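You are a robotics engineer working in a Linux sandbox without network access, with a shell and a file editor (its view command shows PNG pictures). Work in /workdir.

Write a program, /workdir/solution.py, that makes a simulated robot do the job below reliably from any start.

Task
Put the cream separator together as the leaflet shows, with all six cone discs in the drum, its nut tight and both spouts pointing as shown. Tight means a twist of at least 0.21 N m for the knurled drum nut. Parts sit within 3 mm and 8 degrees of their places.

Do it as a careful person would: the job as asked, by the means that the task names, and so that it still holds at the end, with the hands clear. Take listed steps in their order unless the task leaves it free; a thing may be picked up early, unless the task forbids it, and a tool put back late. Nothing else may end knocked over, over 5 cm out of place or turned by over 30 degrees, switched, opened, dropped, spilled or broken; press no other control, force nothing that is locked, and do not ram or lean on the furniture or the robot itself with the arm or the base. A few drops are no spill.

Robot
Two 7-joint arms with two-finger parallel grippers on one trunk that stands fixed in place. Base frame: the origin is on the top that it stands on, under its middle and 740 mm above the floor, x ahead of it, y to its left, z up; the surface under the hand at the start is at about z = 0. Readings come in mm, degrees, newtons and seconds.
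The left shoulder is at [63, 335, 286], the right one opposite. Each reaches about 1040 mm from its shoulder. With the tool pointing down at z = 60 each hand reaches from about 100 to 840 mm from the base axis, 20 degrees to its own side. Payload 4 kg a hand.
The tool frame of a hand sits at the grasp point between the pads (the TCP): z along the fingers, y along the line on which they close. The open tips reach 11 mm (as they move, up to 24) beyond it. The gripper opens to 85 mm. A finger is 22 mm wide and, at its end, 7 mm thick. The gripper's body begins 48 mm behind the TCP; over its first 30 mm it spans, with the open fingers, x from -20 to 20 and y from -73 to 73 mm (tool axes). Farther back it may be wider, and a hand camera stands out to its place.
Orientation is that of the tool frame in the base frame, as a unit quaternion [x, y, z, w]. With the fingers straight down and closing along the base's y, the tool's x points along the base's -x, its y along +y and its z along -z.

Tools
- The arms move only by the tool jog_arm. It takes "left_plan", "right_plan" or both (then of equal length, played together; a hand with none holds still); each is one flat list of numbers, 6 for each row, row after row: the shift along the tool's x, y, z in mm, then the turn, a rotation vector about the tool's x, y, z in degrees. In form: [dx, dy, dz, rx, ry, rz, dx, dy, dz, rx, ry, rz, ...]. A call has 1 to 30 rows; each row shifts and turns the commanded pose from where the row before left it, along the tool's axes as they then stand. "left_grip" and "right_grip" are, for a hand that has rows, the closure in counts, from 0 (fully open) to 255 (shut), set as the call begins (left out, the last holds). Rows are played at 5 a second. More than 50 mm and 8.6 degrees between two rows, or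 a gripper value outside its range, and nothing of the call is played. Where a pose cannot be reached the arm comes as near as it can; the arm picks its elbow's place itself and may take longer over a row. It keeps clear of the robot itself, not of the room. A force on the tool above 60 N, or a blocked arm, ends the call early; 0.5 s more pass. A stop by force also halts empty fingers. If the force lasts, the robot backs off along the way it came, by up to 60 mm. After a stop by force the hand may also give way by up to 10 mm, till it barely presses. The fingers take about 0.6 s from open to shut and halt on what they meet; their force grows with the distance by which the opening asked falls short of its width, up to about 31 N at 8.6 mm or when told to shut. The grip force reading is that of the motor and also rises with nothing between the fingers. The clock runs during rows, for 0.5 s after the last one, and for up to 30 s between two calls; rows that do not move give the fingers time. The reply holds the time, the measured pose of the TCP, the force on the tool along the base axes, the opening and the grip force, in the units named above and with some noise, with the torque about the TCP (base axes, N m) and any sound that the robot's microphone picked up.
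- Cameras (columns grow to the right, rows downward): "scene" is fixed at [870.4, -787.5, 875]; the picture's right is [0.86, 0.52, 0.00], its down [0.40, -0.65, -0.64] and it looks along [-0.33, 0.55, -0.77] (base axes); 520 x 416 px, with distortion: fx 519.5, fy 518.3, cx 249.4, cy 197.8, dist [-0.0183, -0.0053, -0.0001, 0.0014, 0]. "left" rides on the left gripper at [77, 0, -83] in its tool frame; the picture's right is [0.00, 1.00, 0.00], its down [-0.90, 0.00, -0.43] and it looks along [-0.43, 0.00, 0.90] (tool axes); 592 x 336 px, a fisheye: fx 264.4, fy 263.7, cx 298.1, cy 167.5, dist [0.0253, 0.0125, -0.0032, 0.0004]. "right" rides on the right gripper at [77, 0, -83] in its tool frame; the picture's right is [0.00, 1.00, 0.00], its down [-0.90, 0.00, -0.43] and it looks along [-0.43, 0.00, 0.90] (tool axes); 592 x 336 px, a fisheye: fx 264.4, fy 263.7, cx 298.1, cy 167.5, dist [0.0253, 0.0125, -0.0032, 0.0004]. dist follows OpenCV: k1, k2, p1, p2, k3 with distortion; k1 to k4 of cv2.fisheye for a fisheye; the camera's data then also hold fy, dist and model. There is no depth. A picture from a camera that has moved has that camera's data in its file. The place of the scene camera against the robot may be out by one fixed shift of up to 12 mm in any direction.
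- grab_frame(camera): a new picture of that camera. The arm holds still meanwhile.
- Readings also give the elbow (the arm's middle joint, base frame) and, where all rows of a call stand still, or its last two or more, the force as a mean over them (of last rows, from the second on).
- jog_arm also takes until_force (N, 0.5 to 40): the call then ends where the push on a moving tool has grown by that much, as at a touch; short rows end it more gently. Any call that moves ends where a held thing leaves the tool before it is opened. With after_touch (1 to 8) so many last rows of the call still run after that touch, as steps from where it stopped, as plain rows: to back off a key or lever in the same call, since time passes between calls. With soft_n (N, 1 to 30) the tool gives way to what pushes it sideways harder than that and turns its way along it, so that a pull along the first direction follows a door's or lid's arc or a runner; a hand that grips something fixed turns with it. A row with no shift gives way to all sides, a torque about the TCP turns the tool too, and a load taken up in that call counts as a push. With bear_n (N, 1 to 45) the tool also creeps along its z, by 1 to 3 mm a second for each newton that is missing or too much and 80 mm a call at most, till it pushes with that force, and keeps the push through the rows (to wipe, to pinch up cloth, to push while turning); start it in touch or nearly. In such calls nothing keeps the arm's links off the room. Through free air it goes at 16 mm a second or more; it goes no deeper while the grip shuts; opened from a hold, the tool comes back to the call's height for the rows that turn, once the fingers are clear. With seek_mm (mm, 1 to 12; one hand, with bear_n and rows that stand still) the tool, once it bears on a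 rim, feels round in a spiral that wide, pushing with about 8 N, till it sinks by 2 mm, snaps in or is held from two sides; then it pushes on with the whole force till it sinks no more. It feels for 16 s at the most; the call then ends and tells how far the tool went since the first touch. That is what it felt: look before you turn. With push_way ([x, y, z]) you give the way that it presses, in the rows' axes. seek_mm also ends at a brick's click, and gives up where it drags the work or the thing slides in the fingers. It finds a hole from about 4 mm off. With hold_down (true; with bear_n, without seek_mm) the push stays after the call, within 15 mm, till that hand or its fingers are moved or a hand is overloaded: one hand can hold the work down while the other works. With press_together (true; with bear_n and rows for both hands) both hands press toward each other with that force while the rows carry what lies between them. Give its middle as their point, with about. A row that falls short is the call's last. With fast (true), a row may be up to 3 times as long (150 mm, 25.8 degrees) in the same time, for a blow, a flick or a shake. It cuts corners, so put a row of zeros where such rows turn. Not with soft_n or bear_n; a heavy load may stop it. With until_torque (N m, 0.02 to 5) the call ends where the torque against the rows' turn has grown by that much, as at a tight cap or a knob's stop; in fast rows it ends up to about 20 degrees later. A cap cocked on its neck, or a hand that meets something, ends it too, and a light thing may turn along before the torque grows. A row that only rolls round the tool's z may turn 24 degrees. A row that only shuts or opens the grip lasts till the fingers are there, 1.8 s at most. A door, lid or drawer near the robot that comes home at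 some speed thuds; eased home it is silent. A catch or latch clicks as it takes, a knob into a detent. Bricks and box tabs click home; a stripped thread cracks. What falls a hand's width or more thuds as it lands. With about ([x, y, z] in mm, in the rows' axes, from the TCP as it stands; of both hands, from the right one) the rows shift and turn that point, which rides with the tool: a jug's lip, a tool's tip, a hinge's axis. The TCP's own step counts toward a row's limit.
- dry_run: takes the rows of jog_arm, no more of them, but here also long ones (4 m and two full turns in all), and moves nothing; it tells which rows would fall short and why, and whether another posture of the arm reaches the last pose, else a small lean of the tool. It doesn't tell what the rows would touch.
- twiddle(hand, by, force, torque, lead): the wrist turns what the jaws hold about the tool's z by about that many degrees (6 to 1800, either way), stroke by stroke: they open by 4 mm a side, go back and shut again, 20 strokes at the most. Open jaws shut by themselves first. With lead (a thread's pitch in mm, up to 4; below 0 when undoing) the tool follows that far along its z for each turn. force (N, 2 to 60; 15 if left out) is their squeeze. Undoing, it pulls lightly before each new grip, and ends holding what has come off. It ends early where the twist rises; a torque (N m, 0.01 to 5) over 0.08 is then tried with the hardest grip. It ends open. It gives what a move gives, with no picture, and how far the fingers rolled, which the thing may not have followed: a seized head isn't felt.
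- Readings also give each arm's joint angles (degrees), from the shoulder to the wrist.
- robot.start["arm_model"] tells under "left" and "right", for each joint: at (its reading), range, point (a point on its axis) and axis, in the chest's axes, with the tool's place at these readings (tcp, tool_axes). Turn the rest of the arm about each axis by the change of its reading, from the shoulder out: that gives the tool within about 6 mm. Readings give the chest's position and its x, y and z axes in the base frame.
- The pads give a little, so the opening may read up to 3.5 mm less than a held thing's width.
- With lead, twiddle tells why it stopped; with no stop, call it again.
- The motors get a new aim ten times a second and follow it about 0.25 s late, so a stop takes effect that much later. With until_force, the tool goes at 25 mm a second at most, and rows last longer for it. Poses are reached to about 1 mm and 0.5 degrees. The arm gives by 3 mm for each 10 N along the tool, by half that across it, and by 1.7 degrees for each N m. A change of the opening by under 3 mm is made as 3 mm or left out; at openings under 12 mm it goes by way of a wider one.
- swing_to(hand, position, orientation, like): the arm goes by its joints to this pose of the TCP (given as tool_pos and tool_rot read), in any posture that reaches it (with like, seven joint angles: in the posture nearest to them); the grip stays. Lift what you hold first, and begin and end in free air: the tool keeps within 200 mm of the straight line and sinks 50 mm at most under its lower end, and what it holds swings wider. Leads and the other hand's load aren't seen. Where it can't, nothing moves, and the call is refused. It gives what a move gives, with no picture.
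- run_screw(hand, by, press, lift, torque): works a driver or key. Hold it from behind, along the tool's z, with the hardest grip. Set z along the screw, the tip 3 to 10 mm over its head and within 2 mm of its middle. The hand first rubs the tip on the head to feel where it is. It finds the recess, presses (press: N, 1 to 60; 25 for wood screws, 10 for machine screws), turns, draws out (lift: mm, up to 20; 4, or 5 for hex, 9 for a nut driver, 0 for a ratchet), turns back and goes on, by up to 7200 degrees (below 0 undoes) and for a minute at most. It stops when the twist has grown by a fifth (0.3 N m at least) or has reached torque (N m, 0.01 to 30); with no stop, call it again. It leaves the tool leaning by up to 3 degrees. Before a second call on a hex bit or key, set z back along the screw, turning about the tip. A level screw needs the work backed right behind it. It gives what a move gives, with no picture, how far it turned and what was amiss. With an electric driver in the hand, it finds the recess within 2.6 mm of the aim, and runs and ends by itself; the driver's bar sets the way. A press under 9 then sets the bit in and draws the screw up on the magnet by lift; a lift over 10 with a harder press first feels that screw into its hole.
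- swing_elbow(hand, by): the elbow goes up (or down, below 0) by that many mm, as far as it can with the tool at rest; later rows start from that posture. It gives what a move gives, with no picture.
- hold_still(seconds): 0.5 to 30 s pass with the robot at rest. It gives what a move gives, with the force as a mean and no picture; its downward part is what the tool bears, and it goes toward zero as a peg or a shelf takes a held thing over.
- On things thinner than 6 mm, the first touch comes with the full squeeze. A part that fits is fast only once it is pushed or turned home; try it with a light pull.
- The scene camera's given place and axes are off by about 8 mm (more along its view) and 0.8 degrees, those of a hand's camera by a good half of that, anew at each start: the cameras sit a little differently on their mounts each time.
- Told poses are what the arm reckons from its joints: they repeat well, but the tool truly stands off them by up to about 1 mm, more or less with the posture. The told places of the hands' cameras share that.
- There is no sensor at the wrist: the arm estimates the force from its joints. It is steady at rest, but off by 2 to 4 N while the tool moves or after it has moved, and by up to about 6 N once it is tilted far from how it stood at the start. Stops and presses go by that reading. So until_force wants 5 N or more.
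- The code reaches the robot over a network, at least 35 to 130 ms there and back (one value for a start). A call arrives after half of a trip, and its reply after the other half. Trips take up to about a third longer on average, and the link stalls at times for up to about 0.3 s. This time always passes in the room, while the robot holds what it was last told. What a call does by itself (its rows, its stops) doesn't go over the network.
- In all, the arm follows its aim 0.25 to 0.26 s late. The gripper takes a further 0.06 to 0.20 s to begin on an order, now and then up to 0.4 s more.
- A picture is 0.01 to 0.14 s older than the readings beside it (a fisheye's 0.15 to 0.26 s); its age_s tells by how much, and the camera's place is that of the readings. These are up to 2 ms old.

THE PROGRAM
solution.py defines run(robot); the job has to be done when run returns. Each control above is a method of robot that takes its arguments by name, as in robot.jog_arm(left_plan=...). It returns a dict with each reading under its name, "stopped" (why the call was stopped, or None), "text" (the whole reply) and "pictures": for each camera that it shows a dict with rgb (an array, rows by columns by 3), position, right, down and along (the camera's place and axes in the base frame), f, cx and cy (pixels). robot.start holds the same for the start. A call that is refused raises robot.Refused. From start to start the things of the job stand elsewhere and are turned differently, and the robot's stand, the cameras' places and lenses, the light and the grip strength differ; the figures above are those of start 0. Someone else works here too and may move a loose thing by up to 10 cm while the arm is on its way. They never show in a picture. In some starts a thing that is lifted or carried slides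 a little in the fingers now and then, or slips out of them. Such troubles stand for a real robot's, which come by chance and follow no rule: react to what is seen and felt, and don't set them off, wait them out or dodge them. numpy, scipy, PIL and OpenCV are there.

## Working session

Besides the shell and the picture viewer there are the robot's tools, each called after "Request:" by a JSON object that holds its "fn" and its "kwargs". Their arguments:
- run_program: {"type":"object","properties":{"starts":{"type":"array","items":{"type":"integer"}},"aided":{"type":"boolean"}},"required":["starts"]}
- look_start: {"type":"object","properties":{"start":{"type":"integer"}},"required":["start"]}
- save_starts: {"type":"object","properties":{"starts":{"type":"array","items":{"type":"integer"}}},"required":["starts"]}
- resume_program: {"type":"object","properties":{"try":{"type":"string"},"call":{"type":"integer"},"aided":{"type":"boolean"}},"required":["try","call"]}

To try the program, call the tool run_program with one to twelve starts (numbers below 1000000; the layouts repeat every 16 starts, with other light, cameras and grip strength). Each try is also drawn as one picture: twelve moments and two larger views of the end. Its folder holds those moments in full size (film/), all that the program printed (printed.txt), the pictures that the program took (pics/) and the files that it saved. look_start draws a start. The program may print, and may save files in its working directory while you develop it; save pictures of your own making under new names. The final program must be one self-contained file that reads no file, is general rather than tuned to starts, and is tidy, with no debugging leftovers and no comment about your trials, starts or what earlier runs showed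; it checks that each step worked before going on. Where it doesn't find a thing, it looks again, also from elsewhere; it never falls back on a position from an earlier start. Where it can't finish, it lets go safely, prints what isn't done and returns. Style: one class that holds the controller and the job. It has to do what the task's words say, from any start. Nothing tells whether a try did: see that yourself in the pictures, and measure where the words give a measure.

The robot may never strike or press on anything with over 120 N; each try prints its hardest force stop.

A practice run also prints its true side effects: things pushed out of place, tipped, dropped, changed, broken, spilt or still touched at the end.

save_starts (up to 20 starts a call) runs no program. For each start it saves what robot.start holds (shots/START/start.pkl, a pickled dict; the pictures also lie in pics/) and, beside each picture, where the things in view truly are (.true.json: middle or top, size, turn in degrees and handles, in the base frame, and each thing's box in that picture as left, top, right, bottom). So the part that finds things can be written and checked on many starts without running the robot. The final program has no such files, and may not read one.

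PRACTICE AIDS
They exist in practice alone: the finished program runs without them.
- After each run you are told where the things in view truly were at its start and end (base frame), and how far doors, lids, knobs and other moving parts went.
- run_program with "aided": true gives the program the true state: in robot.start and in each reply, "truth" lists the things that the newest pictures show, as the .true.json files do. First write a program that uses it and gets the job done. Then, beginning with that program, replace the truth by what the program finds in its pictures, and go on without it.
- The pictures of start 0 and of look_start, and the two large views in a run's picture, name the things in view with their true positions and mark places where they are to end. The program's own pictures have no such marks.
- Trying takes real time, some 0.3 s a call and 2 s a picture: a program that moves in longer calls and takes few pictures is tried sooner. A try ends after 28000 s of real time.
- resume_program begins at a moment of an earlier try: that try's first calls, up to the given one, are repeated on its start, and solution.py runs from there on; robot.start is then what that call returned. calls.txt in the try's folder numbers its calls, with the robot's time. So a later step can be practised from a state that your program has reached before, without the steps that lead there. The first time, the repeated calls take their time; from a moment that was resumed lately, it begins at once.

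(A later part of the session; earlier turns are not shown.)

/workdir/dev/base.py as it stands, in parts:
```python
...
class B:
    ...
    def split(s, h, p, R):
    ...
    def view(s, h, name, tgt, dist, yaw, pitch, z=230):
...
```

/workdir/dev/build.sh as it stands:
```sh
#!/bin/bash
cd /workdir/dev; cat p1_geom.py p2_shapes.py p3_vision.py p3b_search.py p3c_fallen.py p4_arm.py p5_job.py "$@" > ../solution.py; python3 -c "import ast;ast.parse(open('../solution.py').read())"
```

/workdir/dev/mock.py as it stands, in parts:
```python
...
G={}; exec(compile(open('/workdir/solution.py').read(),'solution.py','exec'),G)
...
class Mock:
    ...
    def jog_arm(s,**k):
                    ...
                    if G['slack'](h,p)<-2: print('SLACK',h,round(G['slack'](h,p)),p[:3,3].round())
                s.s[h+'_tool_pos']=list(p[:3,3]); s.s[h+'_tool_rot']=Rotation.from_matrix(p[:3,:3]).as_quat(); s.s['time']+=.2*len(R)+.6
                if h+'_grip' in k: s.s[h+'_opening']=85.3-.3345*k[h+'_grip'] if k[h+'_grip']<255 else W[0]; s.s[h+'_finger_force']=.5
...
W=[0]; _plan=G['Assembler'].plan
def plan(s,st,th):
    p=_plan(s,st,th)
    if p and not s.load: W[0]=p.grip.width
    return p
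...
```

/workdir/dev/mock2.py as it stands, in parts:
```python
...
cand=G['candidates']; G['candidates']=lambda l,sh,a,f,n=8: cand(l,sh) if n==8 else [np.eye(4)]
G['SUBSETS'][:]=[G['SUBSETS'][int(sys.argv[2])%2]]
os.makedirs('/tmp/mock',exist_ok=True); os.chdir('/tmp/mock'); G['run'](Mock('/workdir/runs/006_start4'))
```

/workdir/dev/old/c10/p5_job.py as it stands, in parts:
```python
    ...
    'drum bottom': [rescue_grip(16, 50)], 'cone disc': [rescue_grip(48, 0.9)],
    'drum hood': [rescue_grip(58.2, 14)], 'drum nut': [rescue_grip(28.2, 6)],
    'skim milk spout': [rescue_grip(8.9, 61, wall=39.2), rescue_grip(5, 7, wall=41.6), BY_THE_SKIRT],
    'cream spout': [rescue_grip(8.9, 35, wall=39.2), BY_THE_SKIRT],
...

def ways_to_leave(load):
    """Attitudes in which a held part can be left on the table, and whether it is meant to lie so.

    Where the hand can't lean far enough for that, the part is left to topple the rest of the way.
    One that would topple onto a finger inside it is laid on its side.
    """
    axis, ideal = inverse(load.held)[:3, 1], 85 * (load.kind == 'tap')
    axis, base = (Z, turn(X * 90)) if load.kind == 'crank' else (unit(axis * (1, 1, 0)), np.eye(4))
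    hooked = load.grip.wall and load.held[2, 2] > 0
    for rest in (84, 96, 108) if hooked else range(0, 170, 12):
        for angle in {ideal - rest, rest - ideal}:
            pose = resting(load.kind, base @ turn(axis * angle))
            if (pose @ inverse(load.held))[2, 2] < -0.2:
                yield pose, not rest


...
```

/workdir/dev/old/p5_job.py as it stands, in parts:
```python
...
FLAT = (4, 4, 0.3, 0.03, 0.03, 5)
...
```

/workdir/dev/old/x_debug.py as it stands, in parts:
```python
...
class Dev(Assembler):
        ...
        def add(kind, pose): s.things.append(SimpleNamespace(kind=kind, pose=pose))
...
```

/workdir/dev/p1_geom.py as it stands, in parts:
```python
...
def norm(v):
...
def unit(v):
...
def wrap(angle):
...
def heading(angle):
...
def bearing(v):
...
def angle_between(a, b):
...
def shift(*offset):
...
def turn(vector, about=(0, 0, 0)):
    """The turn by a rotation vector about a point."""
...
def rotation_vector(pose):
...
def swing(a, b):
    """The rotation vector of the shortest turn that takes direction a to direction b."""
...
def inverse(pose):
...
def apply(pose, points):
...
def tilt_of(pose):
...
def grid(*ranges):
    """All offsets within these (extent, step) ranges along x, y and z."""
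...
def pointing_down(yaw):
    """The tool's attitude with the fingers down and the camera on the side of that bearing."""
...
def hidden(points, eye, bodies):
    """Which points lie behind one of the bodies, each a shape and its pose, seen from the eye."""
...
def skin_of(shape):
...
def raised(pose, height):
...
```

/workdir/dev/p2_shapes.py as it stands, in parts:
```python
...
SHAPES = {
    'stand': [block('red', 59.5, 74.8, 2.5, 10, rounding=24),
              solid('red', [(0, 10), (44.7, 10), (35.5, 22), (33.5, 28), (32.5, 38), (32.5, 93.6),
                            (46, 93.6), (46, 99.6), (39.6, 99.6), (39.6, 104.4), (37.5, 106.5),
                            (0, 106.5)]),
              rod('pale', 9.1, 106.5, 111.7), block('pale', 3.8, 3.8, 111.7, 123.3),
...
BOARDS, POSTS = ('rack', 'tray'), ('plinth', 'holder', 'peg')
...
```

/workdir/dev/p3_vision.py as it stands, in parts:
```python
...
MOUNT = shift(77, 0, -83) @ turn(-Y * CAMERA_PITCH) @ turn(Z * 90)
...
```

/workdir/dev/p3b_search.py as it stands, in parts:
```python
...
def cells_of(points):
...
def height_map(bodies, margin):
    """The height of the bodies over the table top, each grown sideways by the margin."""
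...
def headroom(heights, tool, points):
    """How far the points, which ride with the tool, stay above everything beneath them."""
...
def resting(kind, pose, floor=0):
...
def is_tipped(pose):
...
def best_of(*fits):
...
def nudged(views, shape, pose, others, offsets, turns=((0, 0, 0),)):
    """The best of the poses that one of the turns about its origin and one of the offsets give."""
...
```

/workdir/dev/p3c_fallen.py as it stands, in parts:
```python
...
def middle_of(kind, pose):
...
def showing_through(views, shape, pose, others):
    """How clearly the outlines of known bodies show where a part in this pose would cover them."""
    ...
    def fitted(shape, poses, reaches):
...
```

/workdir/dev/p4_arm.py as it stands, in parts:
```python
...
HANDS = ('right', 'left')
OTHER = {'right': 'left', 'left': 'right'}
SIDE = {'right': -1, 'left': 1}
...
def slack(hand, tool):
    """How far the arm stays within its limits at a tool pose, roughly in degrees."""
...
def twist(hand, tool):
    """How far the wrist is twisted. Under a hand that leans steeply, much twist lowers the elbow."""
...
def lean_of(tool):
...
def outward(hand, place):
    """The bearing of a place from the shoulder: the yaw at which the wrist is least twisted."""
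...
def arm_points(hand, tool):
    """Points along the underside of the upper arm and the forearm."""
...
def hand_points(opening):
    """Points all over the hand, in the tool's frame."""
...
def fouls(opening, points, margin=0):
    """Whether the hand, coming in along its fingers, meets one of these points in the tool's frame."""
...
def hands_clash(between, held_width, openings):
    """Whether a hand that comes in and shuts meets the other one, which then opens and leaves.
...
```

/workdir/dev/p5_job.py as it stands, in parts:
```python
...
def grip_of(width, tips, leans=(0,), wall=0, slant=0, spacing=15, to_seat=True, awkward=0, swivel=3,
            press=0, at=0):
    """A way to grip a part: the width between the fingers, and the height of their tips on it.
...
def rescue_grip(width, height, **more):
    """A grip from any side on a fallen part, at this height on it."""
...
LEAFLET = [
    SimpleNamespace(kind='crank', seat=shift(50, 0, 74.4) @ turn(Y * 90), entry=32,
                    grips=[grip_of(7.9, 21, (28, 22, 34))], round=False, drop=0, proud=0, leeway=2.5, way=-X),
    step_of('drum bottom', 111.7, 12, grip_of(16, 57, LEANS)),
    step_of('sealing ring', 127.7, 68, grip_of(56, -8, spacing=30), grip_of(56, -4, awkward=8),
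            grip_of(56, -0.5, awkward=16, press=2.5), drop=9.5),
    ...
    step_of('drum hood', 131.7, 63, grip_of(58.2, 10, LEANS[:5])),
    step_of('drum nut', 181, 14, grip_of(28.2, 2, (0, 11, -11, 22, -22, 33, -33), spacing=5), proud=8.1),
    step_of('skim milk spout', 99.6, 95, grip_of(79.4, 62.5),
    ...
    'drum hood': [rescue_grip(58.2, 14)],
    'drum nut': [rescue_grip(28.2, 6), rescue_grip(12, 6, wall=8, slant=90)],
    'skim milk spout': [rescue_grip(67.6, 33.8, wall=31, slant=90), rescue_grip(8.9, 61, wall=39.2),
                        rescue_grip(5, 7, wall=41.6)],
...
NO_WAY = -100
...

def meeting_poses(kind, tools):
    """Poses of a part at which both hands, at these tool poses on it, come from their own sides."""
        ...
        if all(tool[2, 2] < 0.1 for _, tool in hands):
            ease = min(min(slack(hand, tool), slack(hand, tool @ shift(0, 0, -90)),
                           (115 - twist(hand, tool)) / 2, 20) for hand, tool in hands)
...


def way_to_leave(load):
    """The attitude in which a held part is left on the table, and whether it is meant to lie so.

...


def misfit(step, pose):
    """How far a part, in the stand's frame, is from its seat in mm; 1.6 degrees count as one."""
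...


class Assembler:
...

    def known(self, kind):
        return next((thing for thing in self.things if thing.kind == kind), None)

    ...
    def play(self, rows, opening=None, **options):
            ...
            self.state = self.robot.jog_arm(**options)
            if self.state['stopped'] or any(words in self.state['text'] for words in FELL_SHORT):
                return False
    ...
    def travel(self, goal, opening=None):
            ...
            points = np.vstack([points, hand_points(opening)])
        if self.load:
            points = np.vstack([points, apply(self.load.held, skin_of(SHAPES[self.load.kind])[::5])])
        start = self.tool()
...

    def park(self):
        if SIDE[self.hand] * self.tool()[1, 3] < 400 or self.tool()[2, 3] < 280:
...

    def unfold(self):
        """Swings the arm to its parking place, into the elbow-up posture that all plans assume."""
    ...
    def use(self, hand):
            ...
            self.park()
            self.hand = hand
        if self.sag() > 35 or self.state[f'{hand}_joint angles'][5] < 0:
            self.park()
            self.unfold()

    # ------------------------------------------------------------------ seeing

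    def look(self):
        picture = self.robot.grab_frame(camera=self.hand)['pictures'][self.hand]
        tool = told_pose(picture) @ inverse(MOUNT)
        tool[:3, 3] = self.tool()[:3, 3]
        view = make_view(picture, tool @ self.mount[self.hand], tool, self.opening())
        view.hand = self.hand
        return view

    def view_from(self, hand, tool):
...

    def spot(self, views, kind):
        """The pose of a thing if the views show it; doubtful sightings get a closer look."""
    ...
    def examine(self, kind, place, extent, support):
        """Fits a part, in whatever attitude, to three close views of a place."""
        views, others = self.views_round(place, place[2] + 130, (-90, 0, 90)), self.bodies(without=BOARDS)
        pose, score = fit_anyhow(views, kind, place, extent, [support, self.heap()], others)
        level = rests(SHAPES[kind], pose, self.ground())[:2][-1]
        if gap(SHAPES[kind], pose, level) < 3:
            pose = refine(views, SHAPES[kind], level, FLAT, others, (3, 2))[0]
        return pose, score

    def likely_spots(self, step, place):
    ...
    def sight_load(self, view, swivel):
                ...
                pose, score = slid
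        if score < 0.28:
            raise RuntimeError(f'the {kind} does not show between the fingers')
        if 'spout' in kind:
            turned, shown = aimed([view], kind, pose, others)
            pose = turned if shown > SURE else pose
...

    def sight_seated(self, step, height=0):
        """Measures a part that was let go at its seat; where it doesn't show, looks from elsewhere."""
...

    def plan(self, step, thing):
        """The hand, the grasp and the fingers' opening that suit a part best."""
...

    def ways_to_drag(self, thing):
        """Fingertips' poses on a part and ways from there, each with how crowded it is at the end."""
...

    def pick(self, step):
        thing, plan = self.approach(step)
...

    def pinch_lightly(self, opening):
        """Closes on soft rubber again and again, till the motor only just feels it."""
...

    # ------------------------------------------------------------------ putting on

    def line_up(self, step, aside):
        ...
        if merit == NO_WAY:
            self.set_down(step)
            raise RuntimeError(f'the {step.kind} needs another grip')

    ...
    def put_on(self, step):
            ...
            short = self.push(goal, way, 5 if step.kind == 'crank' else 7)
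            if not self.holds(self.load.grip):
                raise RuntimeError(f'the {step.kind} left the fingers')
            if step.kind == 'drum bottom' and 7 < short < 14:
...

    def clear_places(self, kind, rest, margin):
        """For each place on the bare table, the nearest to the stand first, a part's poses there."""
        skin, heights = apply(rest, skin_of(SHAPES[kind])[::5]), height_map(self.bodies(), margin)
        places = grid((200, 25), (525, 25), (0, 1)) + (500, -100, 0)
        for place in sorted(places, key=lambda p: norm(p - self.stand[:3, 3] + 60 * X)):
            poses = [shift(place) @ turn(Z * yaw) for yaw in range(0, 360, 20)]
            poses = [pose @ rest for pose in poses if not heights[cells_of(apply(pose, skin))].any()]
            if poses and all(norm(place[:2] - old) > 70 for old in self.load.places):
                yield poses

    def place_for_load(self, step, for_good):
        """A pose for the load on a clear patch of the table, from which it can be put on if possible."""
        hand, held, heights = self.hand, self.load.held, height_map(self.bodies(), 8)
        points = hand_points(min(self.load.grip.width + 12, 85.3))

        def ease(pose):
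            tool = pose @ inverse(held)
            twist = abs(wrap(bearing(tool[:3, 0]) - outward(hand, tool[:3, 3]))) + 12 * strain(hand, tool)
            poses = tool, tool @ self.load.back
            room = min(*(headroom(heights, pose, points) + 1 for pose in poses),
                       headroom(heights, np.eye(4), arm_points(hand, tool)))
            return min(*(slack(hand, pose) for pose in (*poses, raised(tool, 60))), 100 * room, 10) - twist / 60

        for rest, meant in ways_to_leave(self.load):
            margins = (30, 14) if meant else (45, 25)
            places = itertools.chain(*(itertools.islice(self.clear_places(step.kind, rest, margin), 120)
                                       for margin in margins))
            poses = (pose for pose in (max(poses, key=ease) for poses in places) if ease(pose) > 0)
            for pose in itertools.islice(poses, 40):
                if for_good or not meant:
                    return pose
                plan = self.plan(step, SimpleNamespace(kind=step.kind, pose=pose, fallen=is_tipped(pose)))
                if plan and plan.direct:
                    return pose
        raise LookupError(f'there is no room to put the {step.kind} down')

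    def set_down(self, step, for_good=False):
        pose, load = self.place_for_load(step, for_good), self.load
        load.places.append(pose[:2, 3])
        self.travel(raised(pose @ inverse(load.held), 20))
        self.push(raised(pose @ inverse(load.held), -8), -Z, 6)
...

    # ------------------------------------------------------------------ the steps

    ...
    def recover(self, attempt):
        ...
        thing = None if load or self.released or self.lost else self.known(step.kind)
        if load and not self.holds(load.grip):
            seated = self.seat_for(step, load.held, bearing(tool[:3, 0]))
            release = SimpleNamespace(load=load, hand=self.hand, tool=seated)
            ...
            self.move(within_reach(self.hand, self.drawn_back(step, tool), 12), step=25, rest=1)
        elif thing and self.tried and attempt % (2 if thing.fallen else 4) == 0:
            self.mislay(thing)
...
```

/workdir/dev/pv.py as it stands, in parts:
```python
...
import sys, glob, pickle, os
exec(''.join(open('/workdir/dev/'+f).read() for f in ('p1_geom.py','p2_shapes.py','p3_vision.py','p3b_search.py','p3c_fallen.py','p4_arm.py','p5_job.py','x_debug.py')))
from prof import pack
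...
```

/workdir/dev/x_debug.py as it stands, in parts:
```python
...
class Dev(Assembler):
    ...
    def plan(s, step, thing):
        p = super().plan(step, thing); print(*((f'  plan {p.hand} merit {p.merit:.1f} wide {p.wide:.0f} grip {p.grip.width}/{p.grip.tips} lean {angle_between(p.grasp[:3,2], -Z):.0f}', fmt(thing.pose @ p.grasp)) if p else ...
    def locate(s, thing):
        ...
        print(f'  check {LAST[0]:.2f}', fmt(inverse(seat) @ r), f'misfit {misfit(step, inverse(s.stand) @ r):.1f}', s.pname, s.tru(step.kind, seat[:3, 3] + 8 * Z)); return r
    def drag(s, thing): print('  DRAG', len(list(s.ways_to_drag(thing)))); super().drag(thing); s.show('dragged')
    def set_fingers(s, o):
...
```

```bash
cd /workdir/dev; cat > ed.py <<'EOF'
def sub(f, a, b, n=1):
    s = open(f).read(); assert s.count(a) >= 1, (f, a[:60]); assert n != 1 or s.count(a) == 1, (f, a[:60], s.count(a)); open(f, 'w').write(s.replace(a, b))
def between(f, a, b, new):
    s = open(f).read(); assert s.count(a) == 1, (a, s.count(a)); i = s.index(a); j = s.index(b, i); open(f, 'w').write(s[:i] + new + s[j:])
EOF
python3 - <<'EOF'
from ed import *
f = 'p5_job.py'
sub(f, '''    def known(self, kind):''', '''    def carries(self):
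        return self.holds(self.load.grip) and not self.load.gone

    def known(self, kind):''')
sub(f, '''            if self.state['stopped'] or any(''', '''            if self.load and 'left the tool' in (self.state['stopped'] or ''):
                self.load.gone = True
            if self.state['stopped'] or any(''')
between(f, '    def park(self):', '    def unfold(self):', '''    def is_parked(self):
        return SIDE[self.hand] * self.tool()[1, 3] > 400 and self.tool()[2, 3] > 280

    def park(self):
        if not self.is_parked():
            self.travel(PARKED[self.hand])

''')
sub(f, '''            self.hand = hand
        if self.sag() > 35 or self.state[f'{hand}_joint angles'][5] < 0:
            self.park()
            self.unfold()
''', '''            self.hand = hand
        if self.sag() > 35 or self.state[f'{hand}_joint angles'][5] < 0:
            self.park()
            self.unfold()

    @contextlib.contextmanager
    def other_hand(self):
        """Lets the idle hand work for a while; the load stays where it is."""
        hand, load = self.hand, self.load
        self.hand, self.load = OTHER[hand], None
        try:
            yield
        finally:
            self.hand, self.load = hand, load
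''')
sub(f, '''    def spot(self, views, kind):''', '''    def close_views(self, place):
        """Three views of a place from close by, from different sides on which little covers it."""
        heights, points, options = height_map(self.bodies(), 20), hand_points(85), []
        around, bodies = place + grid((15, 15), (15, 15), (0, 1)), self.bodies(without=BOARDS)
        leans = [0 * Z, *(lean * heading(way) for lean in (16, 32) for way in range(0, 360, 30))]
        for hand, lean, turned in itertools.product(HANDS, leans, range(-120, 121, 30)):
            level = shift(place) @ turn(lean) @ pointing_down(outward(hand, place) + turned)
            for back in range(130, 300, 20):
                tool = level @ shift(0, 0, -back)
                if headroom(heights, tool, points) > 25:
                    if slack(hand, tool) > 0 and twist(hand, tool) < 150 - norm(lean):
                        eye = (tool @ MOUNT)[:3, 3]
                        merit = -60 * hidden(around, eye, bodies).mean() - norm(lean) / 3 - back / 4
                        options.append((merit, hand, tool, eye - place))
                    break
        views = []
        for _ in range(3 * bool(options)):
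            def worth(option):
                merit, hand, _, side = option
                apart = [angle_between(side, view.pose[:3, 3] - place) for view in views]
                return merit + min([32, *apart]) + 6 * (hand == self.hand)
            views.append(self.view_from(*max(options, key=worth)[1:3]))
        return views or self.views_round(place, 250, (-90, 0, 90))

    def spot(self, views, kind):''')
sub(f, '''        views, others = self.views_round(place, place[2] + 130, (-90, 0, 90)), self.bodies(without=BOARDS)
''', '''        views, others = self.close_views(place), self.bodies(without=BOARDS)
''')
sub(f, '''            pose = refine(views, SHAPES[kind], level, FLAT, others, (3, 2))[0]
        return pose, score
''', '''            pose = refine(views, SHAPES[kind], level, FLAT, others, (3, 2))[0]
        return pose, score - 0.6 * max(showing_through(views, SHAPES[kind], pose, others) - 0.2, 0)
''')
sub(f, '''        if score < 0.28:
            raise''', '''        if score < 0.28:
            self.load.unseen += 1
            self.load.gone |= kind == 'sealing ring'
            raise''')
sub(f, '''    def sight_seated(self, step, height=0):''', '''    def sight_offered(self, thing, views):
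        """Measures a part that is held out, in views of both hands."""
        shape, (offering, taking) = SHAPES[thing.kind], views
        others = [*self.machine(), *offering.hand_bodies, *taking.hand_bodies]
        guess = nudged(views, shape, thing.pose, others, grid(*[(4.5, 1.5)] * 3))
        pose, score = refine(views, shape, guess, (3, 3, 3, 4, 4, 4), others, (4, 3, 2))
        if score < DOUBTFUL:
            raise RuntimeError(f'the {thing.kind} does not show to the other hand')
        thing.pose = pose
        return score

    def sight_seated(self, step, height=0):''')
between(f, '    def plan(self, step, thing):', '    def ways_to_drag', '''    def plans(self, step, thing):
        """Each hand, grasp and opening of the fingers with which a part can be picked up."""
        posts = [(SHAPES[other.kind], other.pose) for other in self.things if other.kind in POSTS
                 and norm((other.pose - thing.pose)[:2, 3]) > 8]
        around = self.bodies(thing, POSTS) + posts
        maps = [height_map(around, margin) for margin in (2, 6, 12)]
        skin, merit_at_stand = apply(thing.pose, skin_of(SHAPES[thing.kind])), self.judge(step, thing)
        options = [*grasps(step), *(rescue_grasps(step.kind, thing.pose) if thing.fallen else ())]
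        for hand, play, (grip, grasp, way, awkward) in itertools.product(HANDS, (18, 9), options):
            tool, up, wide = thing.pose @ grasp, thing.pose[:3, :3] @ way, min(grip.width + play, 85.3)
            if (up[2] < 0.2 or lean_of(tool) > STEEPEST or slack(hand, tool) < 0
                    or lean_of(tool) > 35 and twist(hand, tool) > 110):
                continue
            points = np.vstack([hand_points(wide), hand_points(grip.width)])
            above = shift(up * max((skin @ up).max() + 22 - (apply(tool, points) @ up).min(), 32)) @ tool
            ease = min(min(slack(hand, pose), headroom(maps[0], np.eye(4), arm_points(hand, pose)) / 2)
                       for pose in (tool, above))
            room = sum(min(headroom(heights, tool, points) + grip.press, headroom(heights, above, points)) > 0.5
                       for heights in maps)
            if ease < 0 or not room:
                continue
            yaw, at_stand = bearing(tool[:3, 0]), merit_at_stand(hand, grip, grasp)
            repeats = sum(old.hand == hand and abs(wrap(old.yaw - yaw)) < 25 for old in self.tried)
            merit = (at_stand + min(ease, 10) + 8 * room + play / 2 - 0.7 * awkward - 3 * repeats
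                     - abs(wrap(yaw - outward(hand, tool[:3, 3]))) / 40 + 0.5 * (hand == self.hand))
            yield SimpleNamespace(merit=merit, hand=hand, grip=grip, grasp=grasp, wide=wide, yaw=yaw,
                                  direct=at_stand > NO_WAY, back=inverse(tool) @ above)

    def plan(self, step, thing):
        """The best of the plans; for a fallen part, one after which the other hand can take over."""
        plans, seen = sorted(self.plans(step, thing), key=lambda plan: -plan.merit), set()
        for plan in plans:
            sort = (plan.hand, plan.grip.width, plan.grip.tips, *(4 * plan.grasp[2, :3]).round())
            if sort not in seen:
                seen.add(sort)
                if plan.grip in step.grips or self.meeting(step, plan.hand, plan.grip, inverse(plan.grasp)):
                    return plan
        return plans[0] if plans else None

    def meeting(self, step, giver, held_by, held):
        """A plan for the other hand to take a part that is held like this, and the part's pose for it."""
        hand, skin, plans = OTHER[giver], skin_of(SHAPES[step.kind])[::3], []
        merit_at_stand, heights = self.judge(step), height_map(self.bodies(), 30)
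        for play, (grip, grasp, _, awkward) in itertools.product((18, 9), grasps(step)):
            wide = min(grip.width + play, 85.3)
            if angle_between((held @ grasp)[:3, 2], Z) > 70:
                merit = merit_at_stand(hand, grip, grasp) + play - 0.7 * awkward
                plans.append(SimpleNamespace(merit=merit, hand=hand, grip=grip, grasp=grasp, wide=wide,
                                             back=shift(0, 0, -60)))
        found = []
        for plan in sorted(plans, key=lambda plan: -plan.merit):
            if len(found) > 8 or found and plan.merit < found[0].merit - 30:
                break
            if not (fouls(plan.wide, apply(inverse(plan.grasp), skin))
                    or hands_clash(held @ plan.grasp, held_by.width, (plan.wide, plan.grip.width))):
                tools = {giver: inverse(held), hand: plan.grasp}
                poses = [(pose, ease) for pose, ease in meeting_poses(step.kind, tools)
                         if all(headroom(heights, pose @ tool, hand_points(85)) > 30 for tool in tools.values())]
                if poses:
                    plan.pose, ease = best_of(*poses)
                    plan.merit += ease
                    found.append(plan)
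        return max(found, key=lambda plan: plan.merit, default=None)

''')
sub(f, '''    def plans(self, step, thing):''', '''    def judge(self, step, thing=None):
        """A function that tells how well a grasp of a part suits a hand at the stand."""
        heights, merits = height_map(self.bodies(thing)[len(self.machine()):], 6), {}

        def merit_at_stand(hand, grip, grasp):
            held = inverse(grasp)
            key = (hand, grip.to_seat, *(held[:, 2:] if step.round else held).round(2).ravel())
            if key not in merits:
                merits[key] = self.yaw_at_stand(hand, step, grip, held, heights)[0]
            return merits[key]

        return merit_at_stand

    def plans(self, step, thing):''')
between(f, '    def pick(self, step):', '    def pinch_lightly', '''    def close_on(self, thing, plan):
        """Moves the open fingers round a part and shuts them; gives the load that this makes."""
        tool = thing.pose @ plan.grasp
        above = tool @ plan.back
        self.move(above, step=20)
        if self.push(tool, unit((tool - above)[:3, 3]), 10) > 4:
            self.move(above, step=20)
            raise RuntimeError(f'the fingers met something on their way to the {thing.kind}')
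        self.settle(tool)
        if thing.kind == 'sealing ring':
            self.pinch_lightly(55.6)
        else:
            self.set_fingers(0)
        if not self.holds(plan.grip):
            self.set_fingers(plan.wide)
            self.move(above, step=20)
            raise RuntimeError(f'the fingers did not close on the {thing.kind}')
        return SimpleNamespace(kind=thing.kind, grip=plan.grip, back=plan.back, source=thing, places=[],
                               held=inverse(self.tool()) @ thing.pose, gone=False, unseen=0, offers=0,
                               corrections=0)

    def pick(self, step):
        thing, plan = self.approach(step)
        self.load, by_rescue = self.close_on(thing, plan), plan.grip not in step.grips
        self.forget(thing)
        if step.kind == 'sealing ring':
            self.lift_ring(step)
        way = unit(self.tool()[:3, :3] @ plan.back[:3, 3]) if thing.fallen and not by_rescue else Z
        if not self.move(shift(32 * way) @ self.tool(), step=16) or not self.carries():
            raise RuntimeError(f'the {step.kind} did not come up')
        if by_rescue:
            self.sight_load(self.look(), 4)

''')
sub(f, '''    # ------------------------------------------------------------------ putting on
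''', '''    # ------------------------------------------------------------------ changing the grip

    def regrip(self, step):
        """Gives up a grip that is of no use at the stand: to the other hand, or else to the table."""
        load, plan = self.load, None
        if load.grip not in step.grips and load.offers < 3:
            load.offers += 1
            plan = self.meeting(step, self.hand, load.grip, load.held)
        if plan:
            self.hand_over(plan)
        else:
            self.set_down(step)

    def hand_over(self, plan):
        """Holds the load out; lets go only once the other hand has it."""
        self.travel(plan.pose @ inverse(self.load.held))
        self.sight_load(self.look(), 4)
        load, offering = self.load, self.tool()
        thing = SimpleNamespace(kind=load.kind, pose=offering @ load.held)
        with self.other_hand():
            self.use(self.hand)
            before = thing.pose @ plan.grasp @ plan.back
            self.travel(self.stood_back(before), plan.wide)
            self.move(before, step=25, rest=1)
            taking = self.look()
        self.sight_offered(thing, [self.look(), taking])
        load.held = inverse(offering) @ thing.pose
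        with self.other_hand():
            taken = self.close_on(thing, plan)
        self.let_go()
        self.hand, self.load = plan.hand, taken
        self.clear_other_hand()
        self.sight_load(self.look(), 4)

    def stood_back(self, tool):
        """The tool's pose, drawn back from a meeting of the hands and toward its own side."""
        return shift(0, SIDE[self.hand] * 90, 0) @ tool @ shift(0, 0, -20)

    def clear_other_hand(self):
        with self.other_hand():
            if not self.is_parked():
                before = self.tool() @ shift(0, 0, -65)
                self.move(before, self.stood_back(before), step=20)
                self.park()

    # ------------------------------------------------------------------ putting on
''')
sub(f, '''            self.set_down(step)
            raise RuntimeError(f'the {step.kind} needs another grip')''', '''            self.regrip(step)
            raise RuntimeError(f'the {step.kind} needed another grip')''')
sub(f, "            if not self.holds(self.load.grip):\n                raise RuntimeError(f'the {step.kind} left", "            if not self.carries():\n                raise RuntimeError(f'the {step.kind} left")
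s = open(f).read()
i, j = s.index('    def clear_places('), s.index('    # ------------------------------------------------------------------ the steps')
s = s[:i] + s[j:]
s = s.replace('''    # ------------------------------------------------------------------ putting on
''', '''    def clear_places(self, kind, rest, margin):
        """For each place on the bare table, the nearest to the stand first, a part's poses there."""
        skin, heights = apply(rest, skin_of(SHAPES[kind])[::5]), height_map(self.bodies(), margin)
        places = grid((200, 25), (525, 25), (0, 1)) + (500, -100, 0)
        for place in sorted(places, key=lambda p: norm(p - self.stand[:3, 3] + 60 * X)):
            poses = [shift(place) @ turn(Z * yaw) for yaw in range(0, 360, 20)]
            poses = [pose @ rest for pose in poses if not heights[cells_of(apply(pose, skin))].any()]
            if poses and all(norm(place[:2] - old) > 70 for old in self.load.places):
                yield poses

    def place_for_load(self, step, for_good):
        """A pose for the load on a clear patch of the table, from which it can be put on if possible."""
        hand, held, heights = self.hand, self.load.held, height_map(self.bodies(), 8)
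        points, (rest, meant) = hand_points(min(self.load.grip.width + 12, 85.3)), way_to_leave(self.load)

        def ease(pose):
            tool = pose @ inverse(held)
            poses = tool, tool @ self.load.back
            room = min(*(headroom(heights, pose, points) + 1 for pose in poses),
                       headroom(heights, np.eye(4), arm_points(hand, tool)))
            return (min(*(slack(hand, pose) for pose in (*poses, raised(tool, 60))), 100 * room, 10)
                    - twist(hand, tool) * (1 + lean_of(tool) / 10) / 60)

        places = itertools.chain(*(itertools.islice(self.clear_places(step.kind, rest, margin), 120)
                                   for margin in ((30, 14) if meant else (45, 25))))
        poses = (pose for pose in (max(poses, key=ease) for poses in places) if ease(pose) > 0)
        first = None
        for pose in itertools.islice(poses, 40):
            first = pose if first is None else first
            if for_good or not meant:
                break
            plan = self.plan(step, SimpleNamespace(kind=step.kind, pose=pose, fallen=False))
            if plan and plan.direct:
                return pose
        if first is None:
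            raise LookupError(f'there is no room to put the {step.kind} down')
        return first

    def set_down(self, step, for_good=False):
        """Puts the load on the table; one that may have toppled there has to be looked for."""
        pose, load = self.place_for_load(step, for_good), self.load
        load.places.append(pose[:2, 3])
        self.travel(raised(pose @ inverse(load.held), 20))
        self.push(raised(pose @ inverse(load.held), -8), -Z, 6)
        self.let_go()
        self.remember(step.kind, pose)
        self.things.insert(0, self.things.pop())
        self.move(self.tool() @ load.back, step=20, rest=1)
        if (is_tipped(pose) or load.unseen > 1) and not for_good:
            self.mislay(self.things[0])
            self.move(raised(self.tool(), 70))

    def let_go(self):
        self.set_fingers(min(self.load.grip.width + 12, 85.3))
        self.load = None

    # ------------------------------------------------------------------ putting on
''')
open(f, 'w').write(s)
sub(f, '''        if load and not self.holds(load.grip):
''', '''        self.clear_other_hand()
        if load and not self.carries():
''')
sub(f, '''        elif thing and self.tried and''', '''        elif load and load.unseen > 2:
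            self.set_down(step)
        elif thing and self.tried and''')
sub(f, '''        if self.load:
            self.set_down(LEAFLET''', '''        self.clear_other_hand()
        if self.load:
            self.set_down(LEAFLET''')
EOF
cat > t24.py <<'EOF'
"""offline: plans for fallen parts at random places"""
import time
exec(open('/workdir/dev/pv.py').read().split("if __name__")[0])
from multiprocessing import Pool
CASES=[('drum bottom',108),('drum bottom',30),('sealing ring',0),('cone disc',0),('cone disc',126),('cone disc',180),('drum hood',126),('drum hood',90),('drum hood',180),('drum nut',90),
 ('skim milk spout',90),('skim milk spout',180),('cream spout',90),('cream spout',180),('float chamber',90),('float chamber',180),('float',134),('milk tank',61),('milk tank',180),('tap',85),('crank',-90)]
def setup(kind,tilt,seed):
    rng=np.random.default_rng(seed); s=[0,1,2,3,5,7,9,11,12,15][seed%10]
    b=Assembler(SimpleNamespace(start={})); b.stand,b.things=pickle.load(open(f'world{s}.pkl','rb'))
    for t in b.things: t.fallen=False
    for st in LEAFLET:
        th=b.known(st.kind); b.forget(th)
        if st.kind==kind: break
        b.fitted.append(st)
    H=height_map(b.bodies(without=BOARDS),2); G=b.ground(); skin=skin_of(SHAPES[kind])
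    while 1:
        f=rng.uniform(0,1); p=th.pose[:3,3]*f+b.stand[:3,3]*(1-f)+rng.normal(0,35,3); p[2]=0
        spin=rng.uniform(0,360)*(kind!='crank')
        pose=shift(p)@turn(Z*rng.uniform(0,360))@turn(X*tilt)@turn(Z*spin)@shift(-middle_of(kind,np.eye(4)))
        pose=raised(pose,-headroom(G,pose,skin))
        if headroom(H,pose,skin)>-0.1 and ('spout' not in kind or tilt!=90 or middle_of(kind,pose)[2]<56): break
    th=SimpleNamespace(kind=kind,pose=pose,fallen=True); b.things.append(th)
    return b,st,th
def one(a):
    b,st,th=setup(*a); kind,pose=th.kind,th.pose
    t0=time.time(); p=b.plan(st,th)
    if not p: return f'NONE(d{np.linalg.norm((pose-b.stand)[:2,3]):.0f} drag{len(list(b.ways_to_drag(th)))})'
    b.forget(th); b.hand=p.hand; b.load=SimpleNamespace(kind=kind,grip=p.grip,held=inverse(p.grasp),back=p.back,places=[])
    r=f"{p.hand[0]}{p.grip.width:.0f} w{lean_of(pose@p.grasp):.0f}"
    if p.direct: return r+'>seat'+f' {time.time()-t0:.0f}s'
    m=None if p.grip in st.grips else b.meeting(st,p.hand,p.grip,inverse(p.grasp))
    if m: r+=f'>H{m.grip.width:.0f} m{m.merit:.0f} w{lean_of(m.pose@p.grasp):.0f},{lean_of(m.pose@m.grasp):.0f}'
    else:
        try: q=b.place_for_load(st,False); r+=f'>T{tilt_of(q):.0f}'
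        except LookupError: r+='>NOROOM'
    return r+f' {time.time()-t0:.0f}s'
if __name__=='__main__':
    N=int(sys.argv[1]); C=[c for c in CASES if len(sys.argv)<3 or any(w in c[0] for w in sys.argv[2:])]
    with Pool(2) as P:
        for c in C: print(c[0][:11],c[1],' | '.join(P.map(one,[(*c,k) for k in range(N)],1)),flush=True)
EOF
./build.sh; export OMP_NUM_THREADS=1 OPENBLAS_NUM_THREADS=1; time timeout 560 python3 t24.py 4
```

```text
drum bottom 108 r58 w4>H16 m40 w73,73 2s | r58 w4>H16 m36 w35,75 2s | r58 w9>H16 m38 w57,57 2s | NONE(d90 drag22)
drum bottom 30 r16 w30>seat 3s | r16 w30>seat 4s | l16 w32>seat 3s | r16 w30>seat 4s
sealing rin 0 r56 w0>seat 0s | r56 w0>seat 0s | r56 w0>seat 0s | r56 w0>seat 0s
cone disc 0 r48 w0>seat 4s | r48 w0>seat 4s | r48 w0>seat 4s | r48 w0>seat 5s
cone disc 126 r48 w6>H48 m-71 w67,67 1s | r48 w6>H48 m45 w69,69 2s | r48 w7>H48 m-71 w45,85 1s | r48 w14>H48 m-70 w45,85 1s
cone disc 180 r48 w0>H48 m-69 w90,90 4s | r48 w0>H48 m41 w90,90 4s | r48 w0>H48 m-69 w90,90 4s | l48 w0>H48 m41 w90,90 5s
drum hood 126 r58 w7>H58 m38 w82,82 1s | r58 w7>H58 m39 w67,67 1s | NONE(d88 drag3) | r58 w18>H58 m41 w74,74 2s
drum hood 90 r58 w6>H58 m35 w76,44 1s | r58 w7>H58 m44 w32,69 2s | r58 w32>H58 m41 w75,75 1s | NONE(d120 drag23)
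drum hood 180 r58 w0>H58 m36 w87,87 5s | r58 w0>H58 m42 w90,90 5s | r58 w0>H58 m39 w86,86 5s | l58 w0>H58 m42 w90,90 5s
drum nut 90 l12 w1>NOROOM 16s | r28 w1>T50 11s | r28 w21>T70 10s | l12 w1>T50 13s
skim milk s 90 r68 w3>H79 m-65 w46,46 5s | l68 w2>H79 m30 w76,44 5s | r68 w1>H9 m-80 w74,74 7s | l68 w1>H79 m44 w46,46 9s
skim milk s 180 l9 w0>H79 m40 w90,90 7s | l9 w0>H79 m42 w90,90 7s | l9 w0>H79 m42 w90,90 7s | l9 w0>H79 m42 w90,90 6s
cream spout 90 r42 w2>H9 m25 w47,47 6s | l42 w2>H9 m47 w48,48 7s | r42 w2>H9 m28 w73,73 14s | l42 w2>H9 m31 w78,47 8s
cream spout 180 l5 w0>H9 m38 w90,90 9s | l5 w0>H9 m40 w90,90 8s | l5 w0>H9 m40 w90,90 8s | l5 w0>H9 m37 w90,90 8s
float chamb 90 l42 w2>H9 m47 w52,52 10s | l42 w2>H9 m30 w76,44 10s | r42 w2>H9 m38 w74,38 12s | r42 w1>H9 m24 w76,40 12s
float chamb 180 l5 w0>H9 m38 w90,90 4s | l5 w0>H9 m38 w90,90 4s | l5 w0>H9 m40 w90,90 4s | l5 w0>H9 m38 w90,90 4s
float 134 r44 w8>H11 m35 w76,76 2s | r44 w7>H11 m40 w65,65 2s | r44 w8>H11 m34 w66,66 2s | r44 w4>H11 m33 w45,85 2s
milk tank 61 l6 w47>seat 1s | l6 w47>seat 1s | r6 w49>seat 1s | r6 w50>seat 1s
milk tank 180 l5 w0>H6 m32 w88,88 5s | l5 w0>H6 m32 w88,88 4s | l5 w0>H6 m34 w93,93 4s | l5 w0>H6 m34 w88,88 5s
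tap 85 r9 w17>H22 m18 w61,61 2s | r9 w15>H22 m27 w59,59 4s | r9 w17>H22 m22 w60,60 2s | NONE(d125 drag0)
crank -90 r21 w0>H8 m27 w78,78 1s | r21 w15>H8 m36 w95,95 1s | r21 w18>NOROOM 4s | l21 w0>H8 m23 w95,95 1s
real	3m21.453s
user	6m8.300s
sys	0m0.437s
```

```bash
cd /workdir/dev; python3 - <<'EOF'
from ed import *
f = 'p5_job.py'
sub(f, "    'drum nut': [rescue_grip(28.2, 6), rescue_grip(12, 6, wall=8, slant=90)],\n", "    'drum nut': [rescue_grip(28.2, 6)],\n")
sub(f, "(0, 11, -11, 22, -22, 33, -33), spacing=5)", "(0, *range(-44, 45, 11)), spacing=5)")
sub(f, "grip_of(28.2, 2, (0, *range(-44, 45, 11)), spacing=5)", "grip_of(28.2, 2, sorted(range(-44, 45, 11), key=abs), spacing=5)")
between(f, 'def way_to_leave(', 'def misfit(', '''def ways_to_leave(load):
    """Attitudes in which a held part can be left on the table, and whether it is meant to lie so.

    Where the hand can't lean far enough for that, the part is left to topple.
    """
    meant = turn(X * 90 * (load.kind == 'crank'))
    lean = swing(-Z, (meant @ inverse(load.held))[:3, 2])
    for limit in (45, 0):
        excess = max(norm(lean) - limit, 0)
        yield resting(load.kind, turn(-unit(lean) * excess) @ meant), not excess


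''')
between(f, '    def place_for_load(', '    def set_down(', '''    def place_for_load(self, step, for_good):
        """A pose for the load on a clear patch of the table, from which it can be put on if possible."""
        hand, held, heights = self.hand, self.load.held, height_map(self.bodies(), 8)
        points = hand_points(min(self.load.grip.width + 12, 85.3))

        def ease(pose):
            tool = pose @ inverse(held)
            poses = tool, tool @ self.load.back
            room = min(*(headroom(heights, pose, points) + 1 for pose in poses),
                       headroom(heights, np.eye(4), arm_points(hand, tool)))
            return (min(*(slack(hand, pose) for pose in (*poses, raised(tool, 60))), 100 * room, 10)
                    - twist(hand, tool) * (1 + lean_of(tool) / 10) / 60)

        def leads_to_seat(pose):
            plan = self.plan(step, SimpleNamespace(kind=step.kind, pose=pose, fallen=False))
            return plan and plan.direct

        for rest, meant in ways_to_leave(self.load):
            places = itertools.chain(*(itertools.islice(self.clear_places(step.kind, rest, margin), 120)
                                       for margin in ((30, 14) if meant else (45, 25))))
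            poses = (pose for pose in (max(poses, key=ease) for poses in places) if ease(pose) > 0)
            for pose in itertools.islice(poses, 40):
                if for_good or not meant or leads_to_seat(pose):
                    return pose
        raise LookupError(f'there is no room to put the {step.kind} down')

''')
sub('x_debug.py', "    def drag(s, thing):", '''    def meeting(s, *a):
        p = super().meeting(*a)
        if s.load: print(*((f'  meeting {p.hand} merit {p.merit:.1f} wide {p.wide:.0f} grip {p.grip.width} lean {lean_of(p.grasp):.0f} tilts {lean_of(p.pose @ inverse(a[3])):.0f} {lean_of(p.pose @ p.grasp):.0f}',) if p else ['  NO MEETING']))
        return p
    def sight_offered(s, thing, views):
        a = thing.pose; s.show('offered')
        with s.other_hand(): s.show('taker')
        r = super().sight_offered(thing, views); print(f'  offered {r:.2f} d', (thing.pose - a)[:3, 3].round(1), rotation_vector(thing.pose @ inverse(a)).round(1), s.pname, s.tru(thing.kind, a[:3, 3]), middle_of(thing.kind, thing.pose).round(1)); return r
    def hand_over(s, plan): super().hand_over(plan); s.show('handed')
    def examine(s, *a):
        p, sc = super().examine(*a); print(f'  examined {sc:.2f}', s.pname); return p, sc
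    def drag(s, thing):''')
sub('x_debug.py', "angle_between(p.grasp[:3,2], -Z)", "lean_of(p.grasp)")
EOF
export OMP_NUM_THREADS=1 OPENBLAS_NUM_THREADS=1; ./build.sh x_debug.py e21.py; sed -i "s/W\[0\]=p.grip.width$/W[0]=p.grip.width/" mock.py; cat >> mock2.py <<'EOF'
EOF
python3 - <<'EOF'
from ed import *
sub('mock2.py', "G['SUBSETS'][:]=", """_co=A.close_on
def co(s,t,p): W[0]=p.grip.width; return _co(s,t,p)
A.close_on=co; G['showing_through']=lambda *a:0
G['SUBSETS'][:]=""")
sub('mock.py', "s.s[h+'_tool_pos']=list(p[:3,3]);", "s.s[h+'_elbow']=G['elbow_for'](h,p)[0]; s.s[h+'_tool_pos']=list(p[:3,3]);")
EOF
(python3 mock2.py 6 0 > /tmp/m0.txt 2>&1; cp /tmp/mock/log.txt /tmp/m0.log; python3 mock2.py 6 1 > /tmp/m1.txt 2>&1; cp /tmp/mock/log.txt /tmp/m1.log ) & timeout 500 python3 t24.py 4 nut crank; wait; cat /tmp/m0.txt /tmp/m1.txt | cut -c1-900; grep -h "SLACK\|meeting\|MEETING\|Error\|Giving" /tmp/m0.log /tmp/m1.log | head -40
```

```text
drum nut 90 l28 w20>T25 12s | r28 w1>T45 11s | r28 w21>T65 6s | l28 w23>T65 5s
crank -90 r21 w0>H8 m27 w78,78 2s | r21 w15>H8 m36 w95,95 2s | r21 w18>T100 4s | l21 w0>H8 m23 w95,95 2s
8 fitted; finished ; t 1156.7999999999988 ['part was dropped on purpose.', 'and can take the crank as it lies.', 'crank needed another grip.', 'part was dropped on purpose.', 'part was dropped on purpose.', 'part was dropped on purpose.', 'and can take the cone disc as it lies.', 'and can take the cone disc as it lies.', 'and can take the cone disc as it lies.', 'and can take the cone disc as it lies.', 'and can take the cone disc as it lies.', 'and can take the cone disc as it lies.', 'and can take the cone disc as it lies.', 'part was dropped on purpose.', 'and can take the cone disc as it lies.', 'part was dropped on purpose.', 'part was dropped on purpose.',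 'part was dropped on purpose.', 'and can take the drum nut as it lies.', 'and can take the drum nut as it lies.', 'and can take the drum nut as it lies.', 'and can take the drum nut as it lies.', 'and can take the drum nut as it 
6 fitted; finished ; t 554.6000000000003 ['part was dropped on purpose.', 'skim milk spout needed another grip.', 'skim milk spout needed another grip.', 'part was dropped on purpose.', 'cream spout needed another grip.', 'part was dropped on purpose.', 'part was dropped on purpose.', 'part was dropped on purpose.', 'part was dropped on purpose.', 'tap needed another grip.']
  NO MEETING
SLACK right -19 [ 411. -168.  107.]
SLACK right -4 [ 408. -169.  107.]
SLACK right -4 [ 403. -172.   83.]
SLACK right -3 [ 398. -174.   74.]
SLACK right -4 [ 408. -169.  107.]
SLACK right -4 [ 414. -170.  107.]
SLACK right -18 [ 420. -170.  107.]
SLACK right -3 [ 425. -171.  107.]
  meeting left merit -77.3 wide 85 grip 79.4 lean 0 tilts 77 45
  meeting right merit 46.3 wide 27 grip 8.9 lean 0 tilts 52 52
  meeting right merit 39.2 wide 40 grip 21.6 lean 0 tilts 35 71
```

```bash
cd /workdir/dev; grep -n -B9 -A9 "SLACK right -19" /tmp/m0.log | cut -c1-170; python3 - <<'EOF'
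from ed import *
f = 'p5_job.py'
sub(f, "grip_of(28.2, 2, sorted(range(-44, 45, 11), key=abs), spacing=5)", "grip_of(28.2, 2, (0, 11, -11, 22, -22, 33, -33), spacing=5)")
sub(f, "    'drum nut': [rescue_grip(28.2, 6)],\n", "    'drum nut': [rescue_grip(28.2, 8, leans=range(-50, 51, 5), to_seat=True), rescue_grip(28.2, 6)],\n")
sub(f, "                if plan.grip in step.grips or self.meeting(step, plan.hand, plan.grip, inverse(plan.grasp)):\n",
 "                if (plan.direct or plan.grip in step.grips\n                        or self.meeting(step, plan.hand, plan.grip, inverse(plan.grasp))):\n")
EOF
export OMP_NUM_THREADS=1 OPENBLAS_NUM_THREADS=1; timeout 500 python3 t24.py 8 nut tap
```

```text
124-    []
125-== snap 155 t=254.80000000000018 cpu=13 trouble
126--- 2 sealing ring
127-  HUNT [ 517. -251.  225.]
128-  anyhow e18 0.70 [ 412. -163.   13.] tilt 22
129-  anyhow e10 0.70 [ 412. -163.   13.] tilt 22
130-  examined 0.70 p0169_r_sealing_ring
131-  found [ 412.6 -162.3   10.9] z[-16.8 -13.4] yaw -51.3 tilt 22 []
132-  plan right merit 13.2 wide 74 grip 56/-0.5 lean 0 [ 407.  -166.9   28.8] z[16.8 13.4] yaw 171.5
133:SLACK right -19 [ 411. -168.  107.]
134-SLACK right -4 [ 408. -169.  107.]
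135-SLACK right -4 [ 403. -172.   83.]
136-  moved 0.0  loc p0171_r_sealing_ring []
137-  push short -0.0 off [-0. -0. -0.] F [0.0, 0.0, 0.0] n 173
138-  ring 55.5295 55.5295 p0178_r_sealing_ring []
139-SLACK right -3 [ 398. -174.   74.]
140-  picked r pos [np.float64(397.6240152837127), np.float64(-174.3601842531265), np.float64(74.444363674345)] open 55.5295 0.5 q [21, 30, 56, 77, -24, 85, -146] elb 0 n
141-SLACK right -4 [ 408. -169.  107.]
142-SLACK right -4 [ 414. -170.  107.]
drum nut 90 r28 w40>seat 1s | l28 w40>seat 1s | r28 w21>T65 4s | l28 w23>T65 3s | r28 w41>H28 m45 w65,65 4s | r28 w40>seat 1s | r28 w42>seat 1s | r28 w2>T45 4s
tap 85 r9 w17>H22 m18 w61,61 2s | r9 w15>H22 m27 w59,59 3s | r9 w17>H22 m22 w60,60 2s | NONE(d125 drag0) | l9 w8>H22 m36 w77,43 2s | l9 w12>H22 m39 w54,54 2s | r9 w6>H22 m25 w48,48 2s | r9 w29>H22 m31 w63,63 3s
```

```bash
cd /workdir/dev; python3 - <<'EOF'
from ed import *
f = 'p5_job.py'
sub(f, "to_seat=True), rescue_grip(28.2, 6)],\n", "to_seat=True),\n                 rescue_grip(28.2, 6, leans=range(-90, 91, 10))],\n")
between(f, '    def stood_back(self, tool):', '    def clear_other_hand', '')
sub(f, '''def meeting_poses(kind, tools):''', '''def stood_back(hand, tool):
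    """A tool pose, drawn back from a meeting of the hands and toward the hand's own side."""
    return shift(0, SIDE[hand] * 80, 0) @ tool @ shift(0, 0, -80)


def meeting_poses(kind, tools):''')
sub(f, "slack(hand, tool @ shift(0, 0, -90)),", "slack(hand, stood_back(hand, tool)),")
sub(f, '''            before = thing.pose @ plan.grasp @ plan.back
            self.travel(self.stood_back(before), plan.wide)
            self.move(before, step=25, rest=1)
''', '''            self.travel(stood_back(self.hand, thing.pose @ plan.grasp), plan.wide)
            self.move(thing.pose @ plan.grasp @ plan.back, step=25, rest=1)
''')
sub(f, '''                before = self.tool() @ shift(0, 0, -65)
                self.move(before, self.stood_back(before), step=20)
''', '''                self.move(self.tool() @ shift(0, 0, -65), stood_back(self.hand, self.tool()), step=20)
''')
EOF
export OMP_NUM_THREADS=1 OPENBLAS_NUM_THREADS=1; ./build.sh x_debug.py e21.py; python3 mock2.py 6 1 | cut -c1-400;  grep -h "SLACK\|meeting\|MEETING\|Error\|Giving" /tmp/mock/log.txt | head; timeout 400 python3 t24.py 2 | cut -c1-120
```

```text
6 fitted; finished ; t 554.8000000000003 ['part was dropped on purpose.', 'skim milk spout needed another grip.', 'skim milk spout needed another grip.', 'part was dropped on purpose.', 'cream spout needed another grip.', 'part was dropped on purpose.', 'part was dropped on purpose.', 'part was dropped on purpose.', 'part was dropped on purpose.', 'tap needed another grip.']
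  meeting left merit -77.2 wide 27 grip 8.9 lean 0 tilts 77 45
  meeting right merit 46.3 wide 27 grip 8.9 lean 0 tilts 52 52
  meeting right merit 39.2 wide 40 grip 21.6 lean 0 tilts 35 71
drum bottom 108 r58 w4>H16 m40 w73,73 1s | r58 w4>H16 m32 w37,76 2s
drum bottom 30 r16 w30>seat 3s | r16 w30>seat 3s
sealing rin 0 r56 w0>seat 0s | r56 w0>seat 0s
cone disc 0 r48 w0>seat 3s | r48 w0>seat 4s
cone disc 126 r48 w6>H48 m-76 w45,85 1s | r48 w6>H48 m45 w69,69 1s
cone disc 180 r48 w0>H48 m-76 w90,90 4s | r48 w0>H48 m34 w90,90 4s
drum hood 126 r58 w7>H58 m38 w82,82 1s | r58 w7>H58 m35 w45,85 1s
drum hood 90 r58 w6>H58 m35 w76,44 1s | r58 w7>H58 m44 w32,69 2s
drum hood 180 r58 w0>H58 m28 w87,87 5s | r58 w0>H58 m35 w90,90 5s
drum nut 90 r28 w40>seat 1s | l28 w40>seat 1s
skim milk s 90 r68 w3>H79 m-65 w46,46 4s | l68 w2>H79 m30 w76,44 5s
skim milk s 180 l9 w0>H79 m34 w90,90 6s | l9 w0>H79 m34 w90,90 6s
cream spout 90 r42 w2>H9 m25 w47,47 6s | l42 w2>H9 m47 w48,48 7s
cream spout 180 l5 w0>H9 m31 w90,90 7s | l5 w0>H9 m33 w90,90 7s
float chamb 90 l42 w2>H9 m47 w52,52 9s | l42 w2>H9 m33 w76,44 9s
float chamb 180 l5 w0>H9 m31 w90,90 4s | l5 w0>H9 m31 w90,90 4s
float 134 r44 w8>H11 m35 w81,81 2s | r44 w7>H11 m40 w68,68 2s
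milk tank 61 l6 w47>seat 1s | l6 w47>seat 1s
milk tank 180 l5 w0>H6 m25 w87,87 4s | l5 w0>H6 m25 w87,87 4s
tap 85 r9 w17>H22 m18 w61,61 2s | r9 w15>H22 m27 w59,59 3s
crank -90 r21 w0>H8 m20 w76,76 1s | r21 w15>H8 m30 w93,93 1s
```

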